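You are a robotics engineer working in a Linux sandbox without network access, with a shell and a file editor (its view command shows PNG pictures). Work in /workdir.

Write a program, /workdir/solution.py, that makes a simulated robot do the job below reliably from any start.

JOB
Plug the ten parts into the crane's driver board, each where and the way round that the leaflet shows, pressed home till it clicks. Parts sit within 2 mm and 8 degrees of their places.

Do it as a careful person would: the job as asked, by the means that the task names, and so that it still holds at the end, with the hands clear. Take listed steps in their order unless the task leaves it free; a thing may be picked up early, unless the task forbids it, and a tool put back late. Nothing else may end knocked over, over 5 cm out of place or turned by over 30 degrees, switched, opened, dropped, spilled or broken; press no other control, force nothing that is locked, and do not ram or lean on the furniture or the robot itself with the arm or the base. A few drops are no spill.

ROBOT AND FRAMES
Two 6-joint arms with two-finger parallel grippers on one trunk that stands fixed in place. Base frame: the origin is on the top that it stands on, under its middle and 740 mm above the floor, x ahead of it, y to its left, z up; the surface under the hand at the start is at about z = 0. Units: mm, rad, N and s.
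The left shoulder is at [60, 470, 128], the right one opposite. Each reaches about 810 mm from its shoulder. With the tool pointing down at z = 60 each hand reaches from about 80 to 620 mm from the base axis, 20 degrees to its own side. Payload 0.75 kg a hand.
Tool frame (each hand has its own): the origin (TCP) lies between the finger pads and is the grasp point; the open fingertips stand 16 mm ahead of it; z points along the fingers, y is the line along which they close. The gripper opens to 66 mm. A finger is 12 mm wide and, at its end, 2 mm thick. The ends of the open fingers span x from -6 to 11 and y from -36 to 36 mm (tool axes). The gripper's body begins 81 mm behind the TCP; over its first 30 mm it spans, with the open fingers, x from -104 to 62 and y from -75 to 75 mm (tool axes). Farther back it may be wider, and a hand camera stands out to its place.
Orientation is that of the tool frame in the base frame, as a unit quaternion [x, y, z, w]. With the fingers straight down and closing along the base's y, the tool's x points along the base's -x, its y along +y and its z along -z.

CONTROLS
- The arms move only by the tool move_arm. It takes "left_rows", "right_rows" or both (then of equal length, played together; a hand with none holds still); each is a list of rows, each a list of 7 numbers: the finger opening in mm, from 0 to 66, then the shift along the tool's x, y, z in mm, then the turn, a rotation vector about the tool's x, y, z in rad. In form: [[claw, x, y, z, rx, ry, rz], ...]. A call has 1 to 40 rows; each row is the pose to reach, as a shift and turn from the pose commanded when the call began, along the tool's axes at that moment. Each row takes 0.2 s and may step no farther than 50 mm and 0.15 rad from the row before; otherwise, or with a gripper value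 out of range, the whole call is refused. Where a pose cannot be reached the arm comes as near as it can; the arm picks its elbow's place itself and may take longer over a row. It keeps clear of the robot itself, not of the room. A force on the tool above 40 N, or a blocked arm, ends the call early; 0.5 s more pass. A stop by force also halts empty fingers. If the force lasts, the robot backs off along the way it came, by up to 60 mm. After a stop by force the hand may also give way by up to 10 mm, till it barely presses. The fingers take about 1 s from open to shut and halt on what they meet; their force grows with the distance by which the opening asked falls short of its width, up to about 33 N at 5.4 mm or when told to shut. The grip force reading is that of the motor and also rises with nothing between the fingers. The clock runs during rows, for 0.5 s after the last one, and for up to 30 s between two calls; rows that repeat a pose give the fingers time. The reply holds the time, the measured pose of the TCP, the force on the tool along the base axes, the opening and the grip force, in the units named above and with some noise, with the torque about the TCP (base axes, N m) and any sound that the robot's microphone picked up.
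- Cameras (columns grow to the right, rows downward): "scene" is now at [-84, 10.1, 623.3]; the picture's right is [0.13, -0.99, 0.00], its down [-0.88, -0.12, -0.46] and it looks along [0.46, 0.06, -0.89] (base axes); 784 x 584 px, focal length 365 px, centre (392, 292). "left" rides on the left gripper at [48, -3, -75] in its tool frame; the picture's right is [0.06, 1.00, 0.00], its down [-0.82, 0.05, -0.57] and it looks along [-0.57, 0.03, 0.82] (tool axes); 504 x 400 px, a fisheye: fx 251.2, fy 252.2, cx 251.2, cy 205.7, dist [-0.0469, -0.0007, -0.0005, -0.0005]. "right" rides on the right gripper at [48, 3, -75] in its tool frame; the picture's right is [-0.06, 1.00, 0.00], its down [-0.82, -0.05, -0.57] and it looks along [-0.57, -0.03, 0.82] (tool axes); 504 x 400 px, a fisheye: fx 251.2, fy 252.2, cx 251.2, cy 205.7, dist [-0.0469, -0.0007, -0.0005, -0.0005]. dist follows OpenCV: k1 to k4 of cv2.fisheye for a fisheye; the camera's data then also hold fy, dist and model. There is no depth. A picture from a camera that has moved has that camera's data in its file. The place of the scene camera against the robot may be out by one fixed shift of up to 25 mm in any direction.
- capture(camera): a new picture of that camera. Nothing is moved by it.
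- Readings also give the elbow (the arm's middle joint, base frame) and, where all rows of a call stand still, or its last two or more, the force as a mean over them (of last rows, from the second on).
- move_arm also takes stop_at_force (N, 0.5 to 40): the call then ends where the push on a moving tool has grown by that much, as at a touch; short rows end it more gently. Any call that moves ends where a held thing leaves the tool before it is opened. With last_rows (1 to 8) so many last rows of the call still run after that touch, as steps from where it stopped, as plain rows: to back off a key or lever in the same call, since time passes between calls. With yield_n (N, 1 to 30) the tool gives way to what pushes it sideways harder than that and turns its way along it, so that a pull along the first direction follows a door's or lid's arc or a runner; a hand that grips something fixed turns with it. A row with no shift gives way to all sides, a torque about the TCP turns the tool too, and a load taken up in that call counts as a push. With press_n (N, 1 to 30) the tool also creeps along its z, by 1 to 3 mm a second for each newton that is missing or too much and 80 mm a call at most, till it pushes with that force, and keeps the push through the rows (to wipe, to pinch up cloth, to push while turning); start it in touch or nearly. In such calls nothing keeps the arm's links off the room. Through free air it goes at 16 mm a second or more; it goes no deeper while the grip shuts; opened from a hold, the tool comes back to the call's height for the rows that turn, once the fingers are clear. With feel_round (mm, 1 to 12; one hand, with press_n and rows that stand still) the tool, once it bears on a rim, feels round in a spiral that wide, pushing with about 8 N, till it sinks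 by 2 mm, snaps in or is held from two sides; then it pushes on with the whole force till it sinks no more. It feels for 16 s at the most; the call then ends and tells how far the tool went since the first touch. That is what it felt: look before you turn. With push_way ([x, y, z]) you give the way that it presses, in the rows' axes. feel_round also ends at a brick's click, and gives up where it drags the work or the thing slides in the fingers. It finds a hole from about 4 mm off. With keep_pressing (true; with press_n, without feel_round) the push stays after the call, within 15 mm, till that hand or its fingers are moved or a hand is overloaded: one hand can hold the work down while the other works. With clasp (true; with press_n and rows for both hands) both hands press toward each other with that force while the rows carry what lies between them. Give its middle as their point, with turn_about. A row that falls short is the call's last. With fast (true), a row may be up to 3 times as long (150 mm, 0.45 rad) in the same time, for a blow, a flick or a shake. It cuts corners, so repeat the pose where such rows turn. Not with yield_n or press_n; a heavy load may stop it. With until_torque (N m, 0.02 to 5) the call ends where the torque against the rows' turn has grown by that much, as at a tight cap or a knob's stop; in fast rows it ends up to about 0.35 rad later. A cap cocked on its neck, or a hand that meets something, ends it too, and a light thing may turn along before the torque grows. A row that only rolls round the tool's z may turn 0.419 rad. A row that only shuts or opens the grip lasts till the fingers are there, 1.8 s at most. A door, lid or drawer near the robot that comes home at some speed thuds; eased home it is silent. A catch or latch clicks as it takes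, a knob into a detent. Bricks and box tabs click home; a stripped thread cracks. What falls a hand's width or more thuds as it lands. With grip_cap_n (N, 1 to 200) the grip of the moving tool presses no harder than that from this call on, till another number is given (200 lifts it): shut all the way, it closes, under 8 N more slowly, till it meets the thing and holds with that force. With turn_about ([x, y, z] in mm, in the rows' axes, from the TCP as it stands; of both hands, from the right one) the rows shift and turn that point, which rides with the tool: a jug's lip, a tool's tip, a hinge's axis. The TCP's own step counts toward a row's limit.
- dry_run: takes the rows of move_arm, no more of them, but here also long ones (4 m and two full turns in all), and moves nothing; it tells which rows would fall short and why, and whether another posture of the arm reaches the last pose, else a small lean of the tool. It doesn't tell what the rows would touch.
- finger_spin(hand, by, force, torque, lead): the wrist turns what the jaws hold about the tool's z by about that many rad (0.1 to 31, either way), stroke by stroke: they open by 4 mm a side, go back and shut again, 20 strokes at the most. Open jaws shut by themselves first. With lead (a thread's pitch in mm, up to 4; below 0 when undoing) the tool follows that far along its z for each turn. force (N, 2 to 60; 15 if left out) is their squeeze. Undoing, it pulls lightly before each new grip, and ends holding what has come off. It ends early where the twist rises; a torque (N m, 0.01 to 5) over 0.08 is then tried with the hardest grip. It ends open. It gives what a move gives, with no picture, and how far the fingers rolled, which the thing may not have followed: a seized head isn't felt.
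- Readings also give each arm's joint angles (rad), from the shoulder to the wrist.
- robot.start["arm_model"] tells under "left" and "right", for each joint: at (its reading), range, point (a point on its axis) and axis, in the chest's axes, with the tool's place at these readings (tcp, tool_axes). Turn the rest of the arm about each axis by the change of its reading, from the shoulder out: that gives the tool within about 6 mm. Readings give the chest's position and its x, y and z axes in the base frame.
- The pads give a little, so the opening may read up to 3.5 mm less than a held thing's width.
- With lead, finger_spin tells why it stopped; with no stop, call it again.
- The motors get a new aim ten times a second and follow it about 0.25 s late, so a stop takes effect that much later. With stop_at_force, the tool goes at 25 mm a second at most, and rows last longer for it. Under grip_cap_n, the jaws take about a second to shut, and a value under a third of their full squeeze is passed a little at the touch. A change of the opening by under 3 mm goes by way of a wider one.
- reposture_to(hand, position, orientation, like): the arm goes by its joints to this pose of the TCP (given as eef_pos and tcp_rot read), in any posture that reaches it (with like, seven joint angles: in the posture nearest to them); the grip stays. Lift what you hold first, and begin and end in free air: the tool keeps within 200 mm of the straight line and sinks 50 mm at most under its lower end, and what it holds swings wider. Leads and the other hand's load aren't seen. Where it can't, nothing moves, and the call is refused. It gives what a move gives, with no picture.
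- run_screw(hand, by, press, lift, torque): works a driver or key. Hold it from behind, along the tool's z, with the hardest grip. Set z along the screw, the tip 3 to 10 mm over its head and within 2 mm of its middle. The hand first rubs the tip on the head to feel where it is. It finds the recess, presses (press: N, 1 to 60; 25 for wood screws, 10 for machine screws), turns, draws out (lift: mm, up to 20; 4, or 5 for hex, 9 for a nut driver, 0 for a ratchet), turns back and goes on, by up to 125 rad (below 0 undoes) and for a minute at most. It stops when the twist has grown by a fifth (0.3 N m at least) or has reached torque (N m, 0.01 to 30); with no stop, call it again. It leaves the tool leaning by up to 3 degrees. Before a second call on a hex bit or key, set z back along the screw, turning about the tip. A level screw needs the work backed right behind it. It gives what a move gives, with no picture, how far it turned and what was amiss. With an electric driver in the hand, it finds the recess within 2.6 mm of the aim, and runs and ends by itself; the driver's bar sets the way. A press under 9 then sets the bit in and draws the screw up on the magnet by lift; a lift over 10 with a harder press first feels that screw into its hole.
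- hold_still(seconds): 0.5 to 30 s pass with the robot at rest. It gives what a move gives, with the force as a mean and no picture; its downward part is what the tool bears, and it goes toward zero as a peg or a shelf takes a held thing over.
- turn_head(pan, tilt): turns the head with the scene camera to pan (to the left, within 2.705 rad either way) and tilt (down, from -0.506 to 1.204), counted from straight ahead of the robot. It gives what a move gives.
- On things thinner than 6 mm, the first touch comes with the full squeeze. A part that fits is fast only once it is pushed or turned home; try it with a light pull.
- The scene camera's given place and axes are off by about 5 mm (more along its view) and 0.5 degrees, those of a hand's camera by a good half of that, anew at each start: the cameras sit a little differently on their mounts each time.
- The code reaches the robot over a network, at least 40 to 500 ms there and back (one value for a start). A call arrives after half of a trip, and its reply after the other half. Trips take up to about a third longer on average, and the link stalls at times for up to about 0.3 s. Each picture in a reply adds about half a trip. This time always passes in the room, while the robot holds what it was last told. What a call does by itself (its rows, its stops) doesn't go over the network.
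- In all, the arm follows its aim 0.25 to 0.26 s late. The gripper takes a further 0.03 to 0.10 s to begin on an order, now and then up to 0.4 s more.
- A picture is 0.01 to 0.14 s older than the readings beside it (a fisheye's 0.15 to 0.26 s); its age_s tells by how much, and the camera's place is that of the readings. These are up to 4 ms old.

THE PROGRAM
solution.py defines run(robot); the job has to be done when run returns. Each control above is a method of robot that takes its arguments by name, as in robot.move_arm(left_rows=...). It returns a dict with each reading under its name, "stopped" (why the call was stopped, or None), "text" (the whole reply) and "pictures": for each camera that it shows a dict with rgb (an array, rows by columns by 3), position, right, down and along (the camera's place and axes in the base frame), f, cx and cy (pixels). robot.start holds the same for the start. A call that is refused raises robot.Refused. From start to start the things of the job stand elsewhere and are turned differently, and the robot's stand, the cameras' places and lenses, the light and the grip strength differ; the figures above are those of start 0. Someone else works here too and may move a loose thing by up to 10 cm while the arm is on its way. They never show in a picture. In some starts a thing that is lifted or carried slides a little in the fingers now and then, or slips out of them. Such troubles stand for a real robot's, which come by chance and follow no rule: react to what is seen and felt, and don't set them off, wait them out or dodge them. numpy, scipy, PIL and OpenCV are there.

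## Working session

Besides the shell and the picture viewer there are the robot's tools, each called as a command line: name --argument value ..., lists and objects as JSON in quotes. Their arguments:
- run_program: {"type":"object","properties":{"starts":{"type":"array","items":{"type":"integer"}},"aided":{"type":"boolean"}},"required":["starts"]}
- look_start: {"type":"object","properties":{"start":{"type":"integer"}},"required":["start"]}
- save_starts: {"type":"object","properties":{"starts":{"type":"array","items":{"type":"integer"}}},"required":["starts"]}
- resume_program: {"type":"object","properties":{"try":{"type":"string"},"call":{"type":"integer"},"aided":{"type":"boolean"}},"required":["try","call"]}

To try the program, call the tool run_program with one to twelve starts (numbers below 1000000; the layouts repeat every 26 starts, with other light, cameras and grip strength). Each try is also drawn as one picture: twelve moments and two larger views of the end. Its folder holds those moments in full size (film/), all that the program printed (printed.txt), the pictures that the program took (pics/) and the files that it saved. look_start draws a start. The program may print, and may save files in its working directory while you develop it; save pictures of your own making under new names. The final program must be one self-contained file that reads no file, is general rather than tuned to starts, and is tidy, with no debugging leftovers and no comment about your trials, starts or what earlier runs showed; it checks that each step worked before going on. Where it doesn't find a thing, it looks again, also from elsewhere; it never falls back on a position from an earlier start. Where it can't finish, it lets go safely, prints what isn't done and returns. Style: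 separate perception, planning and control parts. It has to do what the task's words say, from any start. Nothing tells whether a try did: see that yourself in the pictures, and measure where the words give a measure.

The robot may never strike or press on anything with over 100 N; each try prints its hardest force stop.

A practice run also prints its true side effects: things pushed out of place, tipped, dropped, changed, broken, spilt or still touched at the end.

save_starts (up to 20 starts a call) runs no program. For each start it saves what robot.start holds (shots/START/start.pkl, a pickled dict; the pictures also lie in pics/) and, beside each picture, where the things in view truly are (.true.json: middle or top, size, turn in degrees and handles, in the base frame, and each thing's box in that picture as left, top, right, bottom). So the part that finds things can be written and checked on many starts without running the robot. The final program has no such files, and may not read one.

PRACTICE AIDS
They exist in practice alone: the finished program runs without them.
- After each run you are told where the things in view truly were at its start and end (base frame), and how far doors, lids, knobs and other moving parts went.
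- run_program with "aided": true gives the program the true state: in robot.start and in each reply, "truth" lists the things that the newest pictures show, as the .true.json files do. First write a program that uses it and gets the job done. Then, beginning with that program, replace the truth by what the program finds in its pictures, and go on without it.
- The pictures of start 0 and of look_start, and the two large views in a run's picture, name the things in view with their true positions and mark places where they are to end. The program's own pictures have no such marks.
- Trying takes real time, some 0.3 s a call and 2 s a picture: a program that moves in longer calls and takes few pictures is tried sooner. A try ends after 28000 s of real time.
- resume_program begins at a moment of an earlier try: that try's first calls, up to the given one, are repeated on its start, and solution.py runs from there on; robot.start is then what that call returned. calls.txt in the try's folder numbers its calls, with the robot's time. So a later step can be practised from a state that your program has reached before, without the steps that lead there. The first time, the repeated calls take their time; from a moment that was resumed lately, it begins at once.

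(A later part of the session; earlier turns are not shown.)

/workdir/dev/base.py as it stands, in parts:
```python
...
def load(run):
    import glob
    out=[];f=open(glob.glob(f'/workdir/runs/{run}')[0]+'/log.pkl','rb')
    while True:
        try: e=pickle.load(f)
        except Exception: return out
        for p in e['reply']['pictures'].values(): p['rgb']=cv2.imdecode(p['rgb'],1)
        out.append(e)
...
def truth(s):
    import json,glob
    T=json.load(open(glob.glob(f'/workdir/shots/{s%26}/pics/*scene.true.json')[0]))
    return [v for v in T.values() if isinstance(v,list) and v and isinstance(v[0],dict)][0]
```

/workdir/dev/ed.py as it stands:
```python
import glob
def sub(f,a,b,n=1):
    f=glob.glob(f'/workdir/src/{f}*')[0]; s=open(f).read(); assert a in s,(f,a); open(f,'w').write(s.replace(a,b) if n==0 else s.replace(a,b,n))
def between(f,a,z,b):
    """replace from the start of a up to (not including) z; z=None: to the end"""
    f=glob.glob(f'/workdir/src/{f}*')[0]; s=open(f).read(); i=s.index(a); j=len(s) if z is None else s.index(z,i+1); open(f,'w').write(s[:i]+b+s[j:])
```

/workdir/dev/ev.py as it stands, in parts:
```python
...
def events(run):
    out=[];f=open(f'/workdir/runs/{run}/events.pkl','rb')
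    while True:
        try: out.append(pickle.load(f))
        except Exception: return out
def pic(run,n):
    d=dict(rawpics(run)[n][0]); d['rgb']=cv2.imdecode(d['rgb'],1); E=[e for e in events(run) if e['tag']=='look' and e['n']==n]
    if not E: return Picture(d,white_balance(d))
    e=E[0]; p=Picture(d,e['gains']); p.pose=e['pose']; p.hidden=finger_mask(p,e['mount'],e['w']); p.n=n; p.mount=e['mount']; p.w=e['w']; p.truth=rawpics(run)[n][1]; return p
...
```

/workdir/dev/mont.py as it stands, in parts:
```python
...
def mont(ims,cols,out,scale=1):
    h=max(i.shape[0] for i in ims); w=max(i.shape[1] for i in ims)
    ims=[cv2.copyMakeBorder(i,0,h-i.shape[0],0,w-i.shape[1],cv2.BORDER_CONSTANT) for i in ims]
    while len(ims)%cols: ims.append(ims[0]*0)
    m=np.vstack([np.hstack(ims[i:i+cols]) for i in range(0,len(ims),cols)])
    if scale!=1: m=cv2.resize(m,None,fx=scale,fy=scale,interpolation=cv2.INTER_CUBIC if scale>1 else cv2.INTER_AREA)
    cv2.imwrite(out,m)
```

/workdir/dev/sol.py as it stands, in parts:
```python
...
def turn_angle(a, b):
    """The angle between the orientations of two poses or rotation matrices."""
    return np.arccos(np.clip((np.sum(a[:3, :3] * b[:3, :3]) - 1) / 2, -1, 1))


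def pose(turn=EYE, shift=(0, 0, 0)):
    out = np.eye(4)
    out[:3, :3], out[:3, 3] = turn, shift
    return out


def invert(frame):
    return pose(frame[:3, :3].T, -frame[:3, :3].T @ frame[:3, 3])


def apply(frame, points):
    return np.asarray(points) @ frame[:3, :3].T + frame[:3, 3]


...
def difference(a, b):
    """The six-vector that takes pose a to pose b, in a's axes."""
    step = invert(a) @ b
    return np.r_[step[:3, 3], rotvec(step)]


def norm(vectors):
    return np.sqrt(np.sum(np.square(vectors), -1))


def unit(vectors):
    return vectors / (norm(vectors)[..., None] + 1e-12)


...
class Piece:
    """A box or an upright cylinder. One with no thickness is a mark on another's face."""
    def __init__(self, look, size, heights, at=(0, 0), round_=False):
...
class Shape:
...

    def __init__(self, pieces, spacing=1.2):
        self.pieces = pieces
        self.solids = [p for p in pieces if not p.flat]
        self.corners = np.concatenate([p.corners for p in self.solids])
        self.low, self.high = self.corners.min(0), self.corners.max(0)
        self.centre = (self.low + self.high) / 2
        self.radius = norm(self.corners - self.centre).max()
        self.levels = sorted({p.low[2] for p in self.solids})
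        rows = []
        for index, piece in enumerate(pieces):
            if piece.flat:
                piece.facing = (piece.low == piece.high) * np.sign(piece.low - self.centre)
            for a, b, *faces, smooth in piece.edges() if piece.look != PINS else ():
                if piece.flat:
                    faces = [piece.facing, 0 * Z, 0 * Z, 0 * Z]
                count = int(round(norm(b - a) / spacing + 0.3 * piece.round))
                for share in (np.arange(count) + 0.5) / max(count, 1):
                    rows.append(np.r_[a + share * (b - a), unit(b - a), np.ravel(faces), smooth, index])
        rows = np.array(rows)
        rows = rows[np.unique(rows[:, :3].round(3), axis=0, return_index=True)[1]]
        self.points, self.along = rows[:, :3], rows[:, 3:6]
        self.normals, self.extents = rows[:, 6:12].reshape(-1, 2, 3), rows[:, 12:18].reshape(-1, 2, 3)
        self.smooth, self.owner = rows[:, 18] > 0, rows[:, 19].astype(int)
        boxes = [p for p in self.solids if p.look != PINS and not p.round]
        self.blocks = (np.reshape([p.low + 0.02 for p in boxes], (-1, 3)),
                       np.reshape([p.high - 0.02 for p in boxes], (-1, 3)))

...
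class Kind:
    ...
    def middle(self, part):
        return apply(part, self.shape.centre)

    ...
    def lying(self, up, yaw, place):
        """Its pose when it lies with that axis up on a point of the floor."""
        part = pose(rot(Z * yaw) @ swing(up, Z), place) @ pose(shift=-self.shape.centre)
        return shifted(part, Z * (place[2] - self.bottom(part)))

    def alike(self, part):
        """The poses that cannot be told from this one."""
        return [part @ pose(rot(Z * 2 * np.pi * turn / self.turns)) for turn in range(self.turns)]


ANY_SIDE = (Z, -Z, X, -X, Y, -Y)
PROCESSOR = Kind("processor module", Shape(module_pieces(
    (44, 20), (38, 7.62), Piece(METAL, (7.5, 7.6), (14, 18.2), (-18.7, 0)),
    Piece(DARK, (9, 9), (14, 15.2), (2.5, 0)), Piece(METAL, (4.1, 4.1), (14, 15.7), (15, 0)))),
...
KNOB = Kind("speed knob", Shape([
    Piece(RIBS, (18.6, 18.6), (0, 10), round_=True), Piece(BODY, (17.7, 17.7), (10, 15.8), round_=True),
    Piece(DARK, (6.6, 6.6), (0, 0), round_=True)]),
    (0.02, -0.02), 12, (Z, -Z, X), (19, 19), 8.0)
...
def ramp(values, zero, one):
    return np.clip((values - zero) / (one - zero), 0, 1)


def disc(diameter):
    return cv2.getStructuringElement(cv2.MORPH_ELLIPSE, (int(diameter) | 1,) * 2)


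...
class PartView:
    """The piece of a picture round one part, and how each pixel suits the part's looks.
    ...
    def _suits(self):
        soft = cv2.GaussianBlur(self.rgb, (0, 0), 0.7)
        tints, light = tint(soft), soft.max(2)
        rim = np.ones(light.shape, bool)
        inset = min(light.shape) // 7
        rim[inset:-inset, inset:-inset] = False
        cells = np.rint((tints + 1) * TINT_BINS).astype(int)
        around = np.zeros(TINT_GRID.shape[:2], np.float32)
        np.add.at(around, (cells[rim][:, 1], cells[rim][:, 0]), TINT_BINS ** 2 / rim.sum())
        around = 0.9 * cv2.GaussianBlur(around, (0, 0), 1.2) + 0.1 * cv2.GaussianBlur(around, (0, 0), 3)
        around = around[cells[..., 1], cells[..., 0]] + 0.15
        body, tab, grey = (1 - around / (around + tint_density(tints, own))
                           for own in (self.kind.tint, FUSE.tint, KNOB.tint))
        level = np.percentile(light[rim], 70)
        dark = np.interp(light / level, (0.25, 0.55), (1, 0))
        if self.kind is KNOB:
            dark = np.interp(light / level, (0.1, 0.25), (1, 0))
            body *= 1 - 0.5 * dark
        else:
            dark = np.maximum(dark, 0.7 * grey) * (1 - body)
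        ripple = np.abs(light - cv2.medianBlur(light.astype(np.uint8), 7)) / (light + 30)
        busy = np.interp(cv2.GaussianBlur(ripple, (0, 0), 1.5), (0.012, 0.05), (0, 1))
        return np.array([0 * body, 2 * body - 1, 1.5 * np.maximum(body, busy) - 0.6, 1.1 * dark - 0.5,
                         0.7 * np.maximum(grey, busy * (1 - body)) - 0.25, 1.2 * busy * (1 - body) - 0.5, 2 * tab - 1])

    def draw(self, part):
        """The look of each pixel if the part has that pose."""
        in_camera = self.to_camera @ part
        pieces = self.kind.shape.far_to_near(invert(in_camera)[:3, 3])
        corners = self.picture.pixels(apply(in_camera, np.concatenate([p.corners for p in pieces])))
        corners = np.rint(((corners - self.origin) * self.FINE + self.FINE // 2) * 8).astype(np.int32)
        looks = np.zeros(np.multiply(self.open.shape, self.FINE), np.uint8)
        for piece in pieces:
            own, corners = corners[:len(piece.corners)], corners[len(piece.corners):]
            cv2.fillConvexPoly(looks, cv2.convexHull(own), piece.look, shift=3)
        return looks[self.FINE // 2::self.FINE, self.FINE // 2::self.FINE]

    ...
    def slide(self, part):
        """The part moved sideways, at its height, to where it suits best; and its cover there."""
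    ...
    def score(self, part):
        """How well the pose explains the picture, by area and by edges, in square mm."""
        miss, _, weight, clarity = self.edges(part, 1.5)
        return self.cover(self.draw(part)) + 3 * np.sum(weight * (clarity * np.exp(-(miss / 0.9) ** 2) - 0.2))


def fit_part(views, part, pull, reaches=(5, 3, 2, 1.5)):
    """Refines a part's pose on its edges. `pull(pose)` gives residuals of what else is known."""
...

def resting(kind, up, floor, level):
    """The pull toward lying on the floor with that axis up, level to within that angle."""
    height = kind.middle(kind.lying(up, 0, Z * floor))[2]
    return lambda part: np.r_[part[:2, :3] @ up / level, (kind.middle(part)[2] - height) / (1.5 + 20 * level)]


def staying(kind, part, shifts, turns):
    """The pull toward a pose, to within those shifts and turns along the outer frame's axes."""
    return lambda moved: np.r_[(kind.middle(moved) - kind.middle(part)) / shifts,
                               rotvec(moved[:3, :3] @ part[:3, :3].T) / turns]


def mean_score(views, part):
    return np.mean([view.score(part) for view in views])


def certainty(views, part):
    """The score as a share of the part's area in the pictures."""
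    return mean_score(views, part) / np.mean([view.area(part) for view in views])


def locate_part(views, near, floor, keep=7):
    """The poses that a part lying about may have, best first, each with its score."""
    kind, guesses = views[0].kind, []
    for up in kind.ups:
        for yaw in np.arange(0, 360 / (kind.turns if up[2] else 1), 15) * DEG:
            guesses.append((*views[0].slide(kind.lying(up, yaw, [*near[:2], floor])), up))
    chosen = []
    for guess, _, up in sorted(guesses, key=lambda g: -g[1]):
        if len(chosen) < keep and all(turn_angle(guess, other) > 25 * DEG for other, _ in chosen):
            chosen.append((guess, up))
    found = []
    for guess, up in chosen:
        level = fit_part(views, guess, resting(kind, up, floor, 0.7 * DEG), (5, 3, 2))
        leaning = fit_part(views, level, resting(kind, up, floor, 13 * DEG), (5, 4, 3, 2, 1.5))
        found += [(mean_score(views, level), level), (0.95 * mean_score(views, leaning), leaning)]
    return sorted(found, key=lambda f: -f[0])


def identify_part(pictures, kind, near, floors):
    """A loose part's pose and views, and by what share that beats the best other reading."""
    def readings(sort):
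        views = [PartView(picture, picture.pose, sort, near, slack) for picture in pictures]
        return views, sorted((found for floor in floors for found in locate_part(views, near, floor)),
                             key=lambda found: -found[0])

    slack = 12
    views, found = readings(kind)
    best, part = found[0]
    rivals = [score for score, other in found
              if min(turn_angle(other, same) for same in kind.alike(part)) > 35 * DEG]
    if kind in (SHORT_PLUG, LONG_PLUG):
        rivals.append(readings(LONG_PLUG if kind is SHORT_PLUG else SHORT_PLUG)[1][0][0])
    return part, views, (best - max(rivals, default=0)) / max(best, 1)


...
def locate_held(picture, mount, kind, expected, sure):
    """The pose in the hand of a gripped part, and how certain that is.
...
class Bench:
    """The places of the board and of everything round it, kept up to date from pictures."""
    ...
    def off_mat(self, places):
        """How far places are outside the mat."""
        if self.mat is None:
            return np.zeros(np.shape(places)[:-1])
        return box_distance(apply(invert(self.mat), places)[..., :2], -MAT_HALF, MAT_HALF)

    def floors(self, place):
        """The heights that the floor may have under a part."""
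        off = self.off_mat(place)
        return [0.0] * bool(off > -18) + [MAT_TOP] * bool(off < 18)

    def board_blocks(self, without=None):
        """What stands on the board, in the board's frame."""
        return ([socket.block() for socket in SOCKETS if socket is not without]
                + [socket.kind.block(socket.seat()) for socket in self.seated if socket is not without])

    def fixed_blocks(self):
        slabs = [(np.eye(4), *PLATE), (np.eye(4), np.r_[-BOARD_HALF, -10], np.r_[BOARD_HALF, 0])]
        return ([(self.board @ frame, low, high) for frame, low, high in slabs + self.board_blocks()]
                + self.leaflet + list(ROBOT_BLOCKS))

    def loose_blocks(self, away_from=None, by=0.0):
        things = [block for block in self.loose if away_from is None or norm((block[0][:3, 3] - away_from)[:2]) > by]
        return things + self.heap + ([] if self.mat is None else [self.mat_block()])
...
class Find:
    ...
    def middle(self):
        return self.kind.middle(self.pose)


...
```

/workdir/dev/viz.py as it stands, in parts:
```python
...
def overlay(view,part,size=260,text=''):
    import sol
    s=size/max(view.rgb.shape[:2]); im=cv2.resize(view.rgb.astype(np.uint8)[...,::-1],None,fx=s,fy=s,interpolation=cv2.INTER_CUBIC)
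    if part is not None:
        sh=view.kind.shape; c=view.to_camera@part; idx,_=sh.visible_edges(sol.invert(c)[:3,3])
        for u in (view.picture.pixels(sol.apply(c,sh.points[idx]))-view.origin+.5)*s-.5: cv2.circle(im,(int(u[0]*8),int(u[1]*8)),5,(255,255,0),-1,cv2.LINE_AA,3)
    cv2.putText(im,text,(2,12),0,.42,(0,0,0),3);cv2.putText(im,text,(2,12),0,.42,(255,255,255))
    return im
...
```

```bash
cd /workdir; cat dev/parts0.py dev/crops.py dev/survey_test.py dev/mont.py; ls -la dev/*.pkl; grep -h "examine speed" runs/012_*/trace.txt | head -30
```

```text
from cal0 import *
from viz import *
import collections
IDX=[*range(12),*range(18,24)]
KN={k.name:k for k in KINDS}
if not os.path.exists('dev/G.pkl'):
  G=collections.defaultdict(list)
  for st in (5,7):
    s,O=getobs(f'006_start{st}'); cal={h:calib(s,O,h,IDX,0) for h in ('left','right')}
    for e in base.load(f'005_start{st}'):
        if e['call']=='capture':
            h=e['note']['h'];t=e['note']['tag'];p=Picture(e['reply']['pictures'][h]); p.pose=cal[h][0](p.pose)@cal[h][1]
            G[(st,t['name'],t['tilt'],h)].append((p,t))
  pickle.dump(G,open('dev/G.pkl','wb'))
G=pickle.load(open('dev/G.pkl','rb'))
if __name__=='__main__':
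  ims=[];F={}
  for key,l in G.items():
    t=l[0][1];k=KN[t['name']];c=np.array(t['centre']); fl=6*(t['foot_top_z'][0]>3)
    V=[PartView(p,p.pose,k,c,6) for p,_ in l]; V=V[1:]+V[:1]; t0=time.time()
    f=locate_part(V[:2],c,fl); t1=time.time(); T=fit_part(V,f[0][1],lambda p:np.zeros(1)); F[key]=T
    print(key,len(l),apply(T,k.shape.centre)-c,round(heading(T[:,0])/DEG-t['yaw']),round(np.arccos(T[2,2])/DEG,1),np.array([x[0] for x in f[:6]]).round(),round(t1-t0,1))
    ims.append(overlay(V[1],fit_part(V[1:2],T,lambda p:np.zeros(1))))
  mont(ims,6,'/tmp/a.png'); pickle.dump(F,open('dev/F.pkl','wb'))
from exp import *
from viz import *
G=pickle.load(open('dev/G.pkl','rb')); F=pickle.load(open('dev/F.pkl','rb'))
import sys
ims=[]
for key in sorted(G,key=lambda k:k[1]):
    if not any(key[1].startswith(a) for a in sys.argv[1:]): continue
    l=G[key];k=KN[key[1]]; print(key,len(l))
    for p,t in (l*2)[:7]:
        d=dict(rgb=p.rgb,f=p.focal[0],fy=p.focal[1],cx=p.centre[0],cy=p.centre[1],dist=p.bend[::-1][1:])
        im=base.crop(d,apply(invert(p.pose)@F[key],k.shape.centre),k.shape.radius*1.05,210,p.pose[2,:3]); ims.append(((im/255)**.7*260).clip(0,255).astype(np.uint8))
mont(ims,7,'/tmp/a.png')
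from exp import *
from viz import *
import glob
ims=[];SC={k:([],[]) for k in KINDS};M=[];LF=[];t0=time.time();N=len(glob.glob('shots/*'))
for s in range(N):
    st=pickle.load(open(f'shots/{s}/start.pkl','rb')); d=st['pictures']['scene']; p=Picture(d,white_balance(d)); T=base.truth(s)
    m,l,b=([t for t in T if n in t['name']][0] for n in ('antis','leafl','socketed'))
    p.pose=shifted(p.pose,[*(b['centre'][:2]-rough_board(p)[:2,3]),0]); v=TableView(p); mat=v.mat(); hid,lb=v.leaflet(v.covered_by((mat,-MAT_HALF,MAT_HALF),4) if mat is not None else v.pink); cloth,hb=v.heap()
    M.append([*(mat[:2,3]-m['centre'][:2]),wrap(2*(heading(mat[:,0])-m['yaw']*DEG))/2/DEG] if mat is not None else [99]*3)
    if lb: f=lb[0][0]; c=apply(f,[0,(lb[0][1][1]+lb[0][2][1])/2,0]); LF.append([*(c[:2]-l['centre'][:2]),heading(f[:,0])/DEG-90-l['yaw'],lb[0][2][1]-lb[0][1][1]])
    else: LF.append([0]*4)
    odd=v.odd*~hid*~grown(cloth,5)*~v.covered_by((rough_board(p),*PLATE),4)*(norm(v.places[...,:2])>62)*(abs(v.places[...,1])<450)*(v.places[...,0]<690); bad=[]
    im=v.rgb[...,::-1].copy(); im[hid|v.bulky]//=2; im[odd>.6]=(255,0,255)
    for k in KINDS:
        C=np.array([t['centre'] for t in T if t['name']==k.name]).reshape(-1,3); S=v.sightings(k,odd); hit=[len(C) and norm(C-x)[:].min()<25 for x,_ in S]
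        if sum(hit[:len(C)])<len(C): bad.append((k.name[:7],[(round(float(sc),2),'T' if h else tuple(x[:2].astype(int).tolist())) for (x,sc),h in zip(S[:3],hit)]))
        for (x,sc),h in zip(S,hit): SC[k][0 if h else 1].append(sc)
    if bad: print(s,str(bad).replace(' ',''))
    ims.append(im[::-1,::-1])
print((time.time()-t0)/N)
for k,(a,b) in SC.items(): print(k.name,len(a),np.percentile(a,[0,10,50]),len(b),np.percentile(b+[0],[50,90,100]))
M=np.array(M);LF=np.array(LF);print('mat',M.mean(0),M.std(0),abs(M).max(0),abs(M).argmax(0)); print('leaf',np.median(LF,0),LF.min(0),LF.max(0),LF.argmin(0),LF.argmax(0))
mont([ims[int(i)] for i in sys.argv[1:]],3,'/tmp/a.png',.85)
import sys,cv2,numpy as np
def mont(ims,cols,out,scale=1):
    h=max(i.shape[0] for i in ims); w=max(i.shape[1] for i in ims)
    ims=[cv2.copyMakeBorder(i,0,h-i.shape[0],0,w-i.shape[1],cv2.BORDER_CONSTANT) for i in ims]
    while len(ims)%cols: ims.append(ims[0]*0)
    m=np.vstack([np.hstack(ims[i:i+cols]) for i in range(0,len(ims),cols)])
    if scale!=1: m=cv2.resize(m,None,fx=scale,fy=scale,interpolation=cv2.INTER_CUBIC if scale>1 else cv2.INTER_AREA)
    cv2.imwrite(out,m)
-rw-r--r-- 1 agent agent     7322 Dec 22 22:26 dev/C10.pkl
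-rw-r--r-- 1 agent agent     7322 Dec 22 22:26 dev/C10b.pkl
-rw-r--r-- 1 agent agent     3579 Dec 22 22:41 dev/F.pkl
-rw-r--r-- 1 agent agent 87981954 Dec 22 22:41 dev/G.pkl
-rw-r--r-- 1 agent agent 58697453 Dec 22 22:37 dev/obs_006_start10.pkl
-rw-r--r-- 1 agent agent 61104991 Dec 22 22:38 dev/obs_006_start14.pkl
-rw-r--r-- 1 agent agent 59510902 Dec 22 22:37 dev/obs_006_start5.pkl
-rw-r--r-- 1 agent agent 61102429 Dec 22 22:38 dev/obs_006_start7.pkl
258 316s examine speed knob right [380 -102 8.0] [374 -105 15.5] [1.00 -0.02 -0.07] -0.21 13.7
262 322s examine speed knob right [440 -2.00 8.0] [434 -2.16 10.8] [1.00 -0.00 0.09] -0.21 20.4
270 338s examine speed knob right [382 -100 8.0] [375 -105 15.1] [1.00 0.00 0.00] -0.06 18.9
274 345s examine speed knob right [442 -2.00 8.0] [443 -3.2 11.2] [1.00 -0.00 -0.01] -0.23 3.9
281 358s examine speed knob left [548 54 8.0] [553 36.2 12.5] [1.00 -0.02 -0.07] -0.16 3.2
285 366s examine speed knob left [542 130 8.0] [553 114 8.0] [-0.13 -0.09 -0.99] -0.26 23.9
291 375s examine speed knob left [266 48.0 8.0] [261 32.4 8.3] [1.00 0.00 -0.01] -0.81 12.0
298 386s examine speed knob right [324 -134 8.0] [332 -139 12.2] [1.00 0.00 0.03] -0.48 13.1
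304 395s examine speed knob right [268 -130 8.0] [268 -133 8.7] [1.00 -0.01 -0.06] -0.51 24.3
308 402s examine speed knob right [460 -126 8.0] [471 -134 6.4] [0.04 -0.01 -1.00] -0.57 11.5
317 418s examine speed knob left [552 44.0 8.0] [556 39.8 11.0] [-0.10 -0.16 -0.98] -0.08 29.1
321 424s examine speed knob left [622 78 8.0] [595 70 3.3] [-0.04 0.07 -1.00] 0.01 9.8
329 438s examine speed knob right [380 -102 8.0] [375 -105 14.9] [1.00 0.01 -0.07] -0.17 16.2
333 445s examine speed knob right [440 0.00 8.0] [436 -3.4 14.1] [1.00 -0.01 -0.01] -0.20 18.4
341 460s examine speed knob right [274 -126 8.0] [276 -131 7.8] [0.99 0.00 0.11] -0.59 15.6
345 467s examine speed knob right [380 -104 8.0] [374 -105 16.6] [1.00 -0.02 -0.07] -0.36 0.35
352 481s examine speed knob left [548 50 8.0] [561 31.4 11.5] [1.00 -0.02 0.02] -0.17 0.77
358 490s examine speed knob left [266 44.0 8.0] [257 27.2 9.5] [1.00 -0.00 -0.08] -0.81 2.47
365 502s examine speed knob right [270 -130 8.0] [268 -133 4.7] [0.99 0.02 0.10] -0.55 13.3
371 511s examine speed knob right [268 -130 8.0] [268 -130 8.7] [0.96 0.00 0.27] -0.09 22.9
375 518s examine speed knob right [462 -126 8.0] [479 -133 10.1] [1.00 0.02 -0.08] -0.58 16.5
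384 534s examine speed knob left [552 42.0 8.0] [556 39.7 11.3] [-0.19 -0.15 -0.97] -0.07 11.1
388 540s examine speed knob left [624 78 8.0] [598 73 5.2] [0.02 -0.09 -1.00] -0.21 1.38
396 554s examine speed knob right [380 -102 8.0] [376 -104 11.9] [0.98 -0.00 -0.18] -0.19 5.0
400 561s examine speed knob right [440 0.00 8.0] [443 -3.6 12.2] [1.00 0.00 0.02] -0.23 11.6
408 576s examine speed knob right [380 -100 8.0] [373 -105 16.5] [1.00 0.01 0.01] 0.06 0.30
412 583s examine speed knob right [274 -126 8.0] [268 -131 6.8] [0.99 -0.02 0.16] -0.51 20.2
419 597s examine speed knob left [548 50 8.0] [561 31.3 11.6] [1.00 -0.02 0.02] -0.14 6.9
425 606s examine speed knob left [266 48.0 8.0] [258 31.7 7.3] [0.04 -0.03 -1.00] -0.76 10.3
432 617s examine speed knob right [268 -128 8.0] [268 -132 7.8] [1.00 -0.00 -0.01] -0.50 16.1
```

```bash
cd /workdir; cat > dev/knobs.py <<'EOF'
from ev import *
G=pickle.load(open('dev/G.pkl','rb')); F=pickle.load(open('dev/F.pkl','rb'))
K=[]
for key,l in G.items():
    if key[1]=='speed knob':
        for p,_ in l: p.burnt=p.rgb[...,0]>247
        K.append((str(key[0])+key[3][0],[p for p,_ in l][1:3] or [l[0][0]],KNOB.middle(F[key]),6*(l[0][1]['foot_top_z'][0]>3)))
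for run,fl in (('012_start12',6),('012_start4',3),('012_start7',None),('012_start14',0)):
    t=[t for t in base.truth(int(run[9:])) if t['name']=='speed knob'][0]; c=0
    for e in events(run):
        if e['tag']=='examine' and e['kind']=='speed knob' and norm(KNOB.middle(e['part'])-t['centre'])<25 and c<3:
            c+=1; K.append((run[9:]+':%d'%e['n'],[pic(run,n) for n in e['views']],KNOB.middle(e['part']),6*(t['foot_top_z'][0]>3)))
pickle.dump(K,open('dev/K.pkl','wb'))
ims=[]
for name,P,c,fl in K:
    for p in P[:2]: ims.append(overlay(PartView(p,p.pose,KNOB,c,3),None,230,name))
print(len(ims)); mont(ims,6,'/tmp/a.png')
EOF
./py dev/knobs.py
```

```text
24
```

View /tmp/a.png

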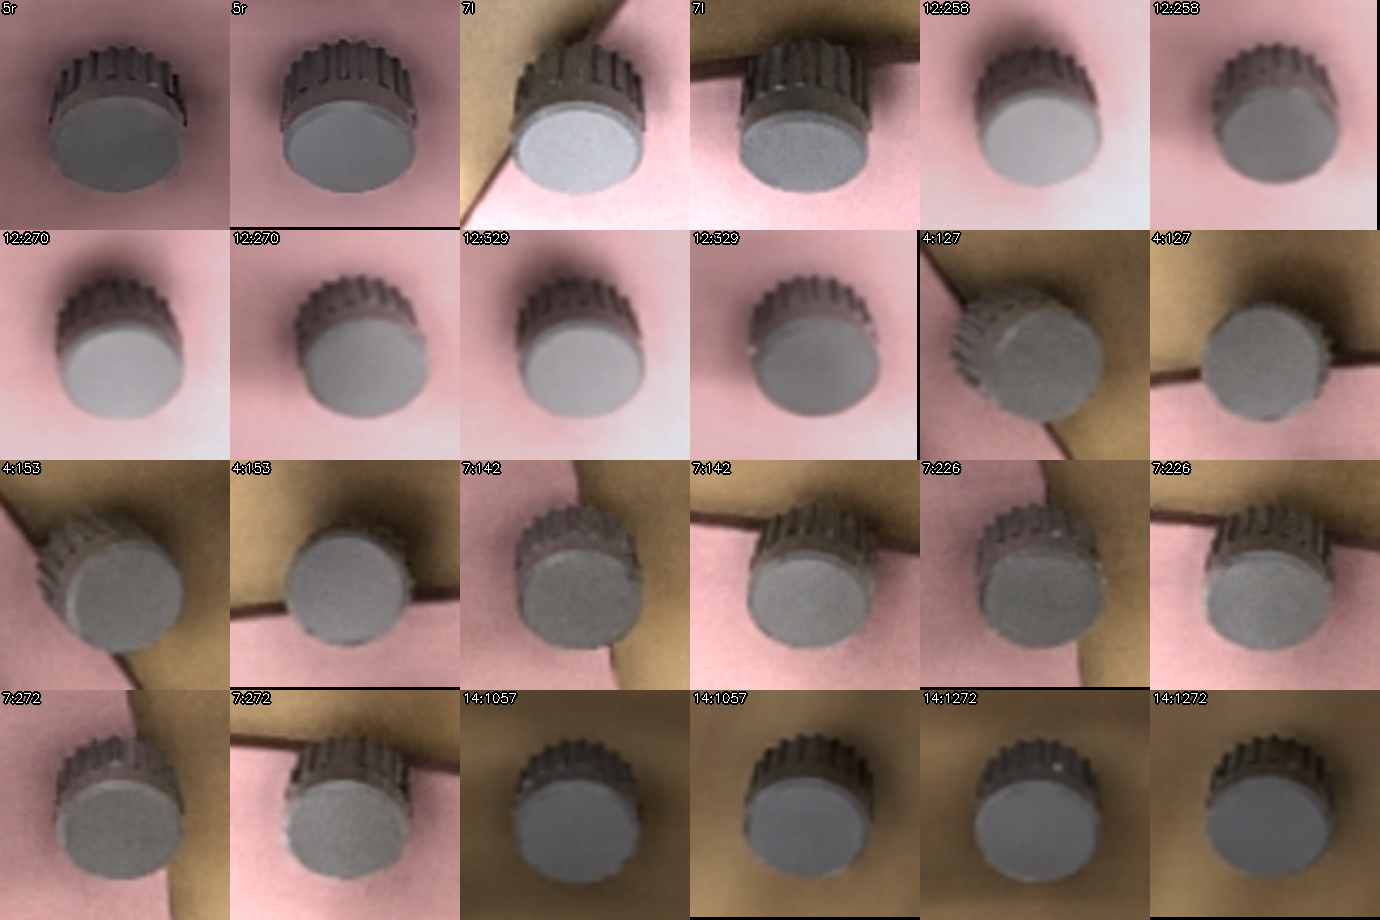

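```bash
cd /workdir; cat > /tmp/e.py <<'EOF'
from ed import *
sub('10_','''    Piece(RIBS, (18.6, 18.6), (0, 10), round_=True), Piece(BODY, (17.7, 17.7), (10, 15.8), round_=True),
    Piece(DARK, (6.6, 6.6), (0, 0), round_=True)]),''','''    Piece(RIBS, (18.6, 18.6), (0, 10), round_=True), Piece(METAL, (17.7, 17.7), (10, 15.8), round_=True),
    Piece(BODY, (17.7, 17.7), (15.8, 15.8), round_=True), Piece(BODY, (18.6, 18.6), (0, 0), round_=True),
    Piece(DARK, (6.6, 6.6), (0, 0), round_=True)], seam=10),''')
sub('10_','''    def __init__(self, pieces, spacing=1.2):
''','''    def __init__(self, pieces, seam=None, spacing=1.2):
        """At the height `seam` two pieces meet without a clear edge."""
''')
sub('10_','''        rows = np.array(rows)
''','''        rows = np.array([row for row in rows if row[2] != seam])
''')
between('24_','''        level = np.percentile(light[rim], 70)''','''    def draw(''','''        level = np.percentile(light[rim], 70)
        ripple = np.abs(light - cv2.medianBlur(light.astype(np.uint8), 7)) / (light + 30)
        busy = ramp(cv2.GaussianBlur(ripple, (0, 0), 1.5), 0.012, 0.05)
        if self.kind is KNOB:  # its bare metal mirrors the grey room above and, dimly, the floor
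            dim = ramp(light / (cv2.morphologyEx(light, cv2.MORPH_CLOSE, disc(26 * self.scale)) + 1), 0.88, 0.7)
            grey = np.maximum(grey, dim * ramp(norm(tints - KNOB.tint), 0.14, 0.07))
            body, metal = np.maximum(grey, 0.4 * dim), np.maximum(grey, dim)
            dark = ramp(light / (cv2.morphologyEx(light, cv2.MORPH_CLOSE, disc(9 * self.scale)) + 1), 0.9, 0.6)
            ribs, dark = metal * (0.4 + 0.6 * busy), 2.5 * dark - 0.8
        else:
            ribs, metal = body, np.maximum(grey, busy * (1 - body))
            dark = np.maximum(ramp(light / level, 0.55, 0.25), 0.7 * grey) * (1 - body)
        return np.array([0 * body, 2 * body - 1, 1.5 * ribs - 0.6, 1.1 * dark - 0.5, 0.7 * metal - 0.25,
                         1.2 * busy * (1 - body) - 0.5, 2 * tab - 1])

''')
between('24_','def resting(','def staying(','''def resting(kind, guess, up, level):
    """The pull toward lying as high as the guess, and with that axis as there to within that angle."""
    return lambda part: np.r_[(part - guess)[:3, :3] @ up / level,
                              kind.middle(part - guess)[2] / (1.5 + 20 * level)]


''')
between('24_','def locate_part(','def identify_part(','''def locate_part(views, floor, keep=7):
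    """The poses that a part lying on that floor may have, each with its score."""
    kind, guesses = views[0].kind, []
    for up in kind.ups:
        for yaw in np.arange(0, 360 / (kind.turns if up[2] else 1), 15) * DEG:
            guesses.append((*views[0].slide(floor @ kind.lying(up, yaw, 0 * Z)), up))
    chosen = []
    for guess, _, up in sorted(guesses, key=lambda g: -g[1]):
        if len(chosen) < keep and all(kind.apart(guess, other) > 25 * DEG for other, _ in chosen):
            chosen.append((guess, up))
    found = []
    for guess, up in chosen:
        level = fit_part(views, guess, resting(kind, guess, up, 0.7 * DEG), (5, 3, 2))
        leaning = fit_part(views, level, resting(kind, guess, up, 13 * DEG), (5, 4, 3, 2, 1.5))
        found += [(mean_score(views, level) * (1 if floor[2, 2] == 1 else 0.93), level),
                  (mean_score(views, leaning) * 0.95, leaning)]
    return found


''')
sub('24_','locate_part(views, near, floor)','locate_part(views, floor)')
sub('24_','''    rivals = [score for score, other in found
              if min(turn_angle(other, same) for same in kind.alike(part)) > 35 * DEG]''','''    rivals = [score for score, other in found if kind.apart(part, other) > 35 * DEG]''')
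sub('10_','''for turn in range(self.turns)]
''','''for turn in range(self.turns)]

    def apart(self, part, other):
        """The angle by which two of its poses differ."""
        return min(turn_angle(same, other) for same in self.alike(part))
''')
between('25_','    def floors(','    def board_blocks(','''    def floors(self, place):
        """The poses that the floor may have under a part: level, or sloping where it bridges the mat's edge."""
        def floor(height, slope=EYE):
            return pose(slope, (*place[:2], height))

        on_board = apply(invert(self.board), place)[:2]
        if np.all(np.abs(on_board) < PLATE[1][:2]):
            return [floor(BOARD_TOP + above) for above in ((0, 7) if np.all(np.abs(on_board) < BOARD_HALF) else (0, -10))]
        if self.mat is None:
            return [floor(0), floor(MAT_TOP)]
        off = self.off_mat(place)
        if abs(off) > 18:
            return [floor(MAT_TOP * (off < 0))]
        outward = unit(self.off_mat(place + EYE) - off)
        return [floor(0), floor(MAT_TOP), floor(MAT_TOP / 2, rot(np.cross(Z, outward) * 22 * DEG))]

''')
EOF
./py /tmp/e.py; cat > dev/knobt.py <<'EOF'
from ev import *
K=pickle.load(open('dev/K.pkl','rb')); ims=[]
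def benchof(run):
    st=pickle.load(open(sorted(glob.glob(f'runs/{run}/state_*.pkl'),key=lambda f:int(f.split('_')[-1][:-4]))[-1],'rb')); b=Bench(); vars(b).update(st['bench']); return b
for name,P,c,fl in K:
    t0=time.time(); F=benchof('012_start'+name.split(':')[0]).floors(c) if ':' in name else [pose(shift=(*c[:2],fl))]
    part,V,lead=identify_part(P,KNOB,c,F); print(name,len(F),KNOB.middle(part),part[:3,2],round(certainty(V,part),2),round(lead,2),round(time.time()-t0,1))
    for p in P[:2]: ims.append(overlay(PartView(p,p.pose,KNOB,c,3),part,200,name))
for run in ('012_start7','012_start14','012_start4'):
    for e in [e for e in events(run) if e['tag']=='held' and e['kind']=='speed knob'][:4]:
        p=pic(run,e['look']); a,b=(locate_held(p,e['mount'],KNOB,e['expected'],s) for s in (1,0)); print(run,e['n'],difference(e['expected'],a[0]),round(a[1],2),difference(e['expected'],b[0]),round(b[1],2))
        ims.append(overlay(PartView(p,e['mount'],KNOB,KNOB.middle(a[0]),3),b[0],200,run[9:]))
mont(ims,6,'/tmp/a.png')
EOF
./py dev/knobt.py
```

```text
5r 1 [318.12 -85.97  13.76] [-0.  0.  1.] 0.93 0.23 0.2
7l 1 [403.91  77.84  13.43] [0.02 0.05 1.  ] 0.53 0.69 0.2
12:258 1 [ 374.42 -103.8    13.57] [0. 0. 1.] 0.59 0.4 0.2
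12:270 1 [ 374.72 -104.02   13.98] [-0. -0.  1.] 0.54 0.42 0.2
12:329 1 [ 374.5  -103.98   13.88] [ 0. -0.  1.] 0.59 0.4 0.2
4:127 3 [232.54  87.6   12.17] [-0.02  0.51  0.86] 0.62 0.36 0.6
4:153 3 [233.3   90.01  11.72] [-0.02  0.41  0.91] 0.4 0.4 0.6
7:142 3 [402.6   77.26  15.32] [0. 0. 1.] 0.87 0.27 0.6
7:226 3 [399.55  75.67  14.34] [ 0. -0.  1.] 0.87 0.25 0.6
7:272 3 [398.2   74.44  14.66] [0.04 0.08 1.  ] 0.93 0.23 0.6
14:1057 1 [494.69 148.77   7.79] [-0.  0.  1.] 0.82 0.3 0.2
14:1272 1 [491.21 146.84   8.03] [-0. -0.  1.] 0.91 0.25 0.2
012_start7 153 [-1.02 -0.2   0.25  0.01  0.01 -0.  ] 0.99 [-0.95  0.59  2.34 -0.06  0.01  0.  ] 1.03
012_start7 155 [ 0.01  0.19 -0.09 -0.   -0.   -0.  ] 0.69 [ 0.06  0.1   0.85 -0.13 -0.   -0.  ] 0.77
012_start7 173 [-0.13 -0.74  0.19 -0.   -0.    0.  ] 0.68 [-0.09 -3.17 -0.15 -0.2   0.    0.  ] 0.8
012_start7 190 [ 0.03 -0.62  0.13 -0.    0.    0.  ] 0.69 [ 0.06 -2.41  0.2  -0.2   0.    0.  ] 0.8
012_start14 1069 [-1.87  0.74  0.04  0.01  0.01 -0.  ] 0.94 [-2.03  1.32  1.9  -0.05  0.01 -0.  ] 1.0
012_start14 1071 [ 0.    0.02 -0.18 -0.   -0.   -0.  ] 0.83 [ 0.01 -0.75  0.01 -0.15 -0.   -0.  ] 0.89
012_start14 1113 [-0.14 -2.33  0.98 -0.01 -0.   -0.  ] 0.62 [-0.16 -3.58  0.56 -0.1  -0.   -0.  ] 0.7
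012_start14 1188 [ 0.1  -1.16  0.4  -0.   -0.   -0.  ] 0.63 [-0.04 -3.37 -0.54 -0.14 -0.    0.  ] 0.76
012_start4 137 [-0.72 -0.3  -0.05 -0.01  0.    0.  ] 0.82 [-0.75 -0.72  1.13 -0.11  0.    0.  ] 0.89
012_start4 139 [-0.34  0.01 -0.02 -0.    0.   -0.  ] -0.29 [-0.2  -0.29  1.   -0.05  0.    0.  ] -0.28
012_start4 165 [-1.18  0.49 -0.2   0.   -0.01 -0.  ] 0.64 [-0.79  0.21 -1.03  0.   -0.02 -0.  ] 0.71
012_start4 186 [ 0.06 -3.85 -0.08  0.   -0.    0.01] 0.07 [ 0.66 -4.22  2.28  0.   -0.01  0.01] 0.1
```

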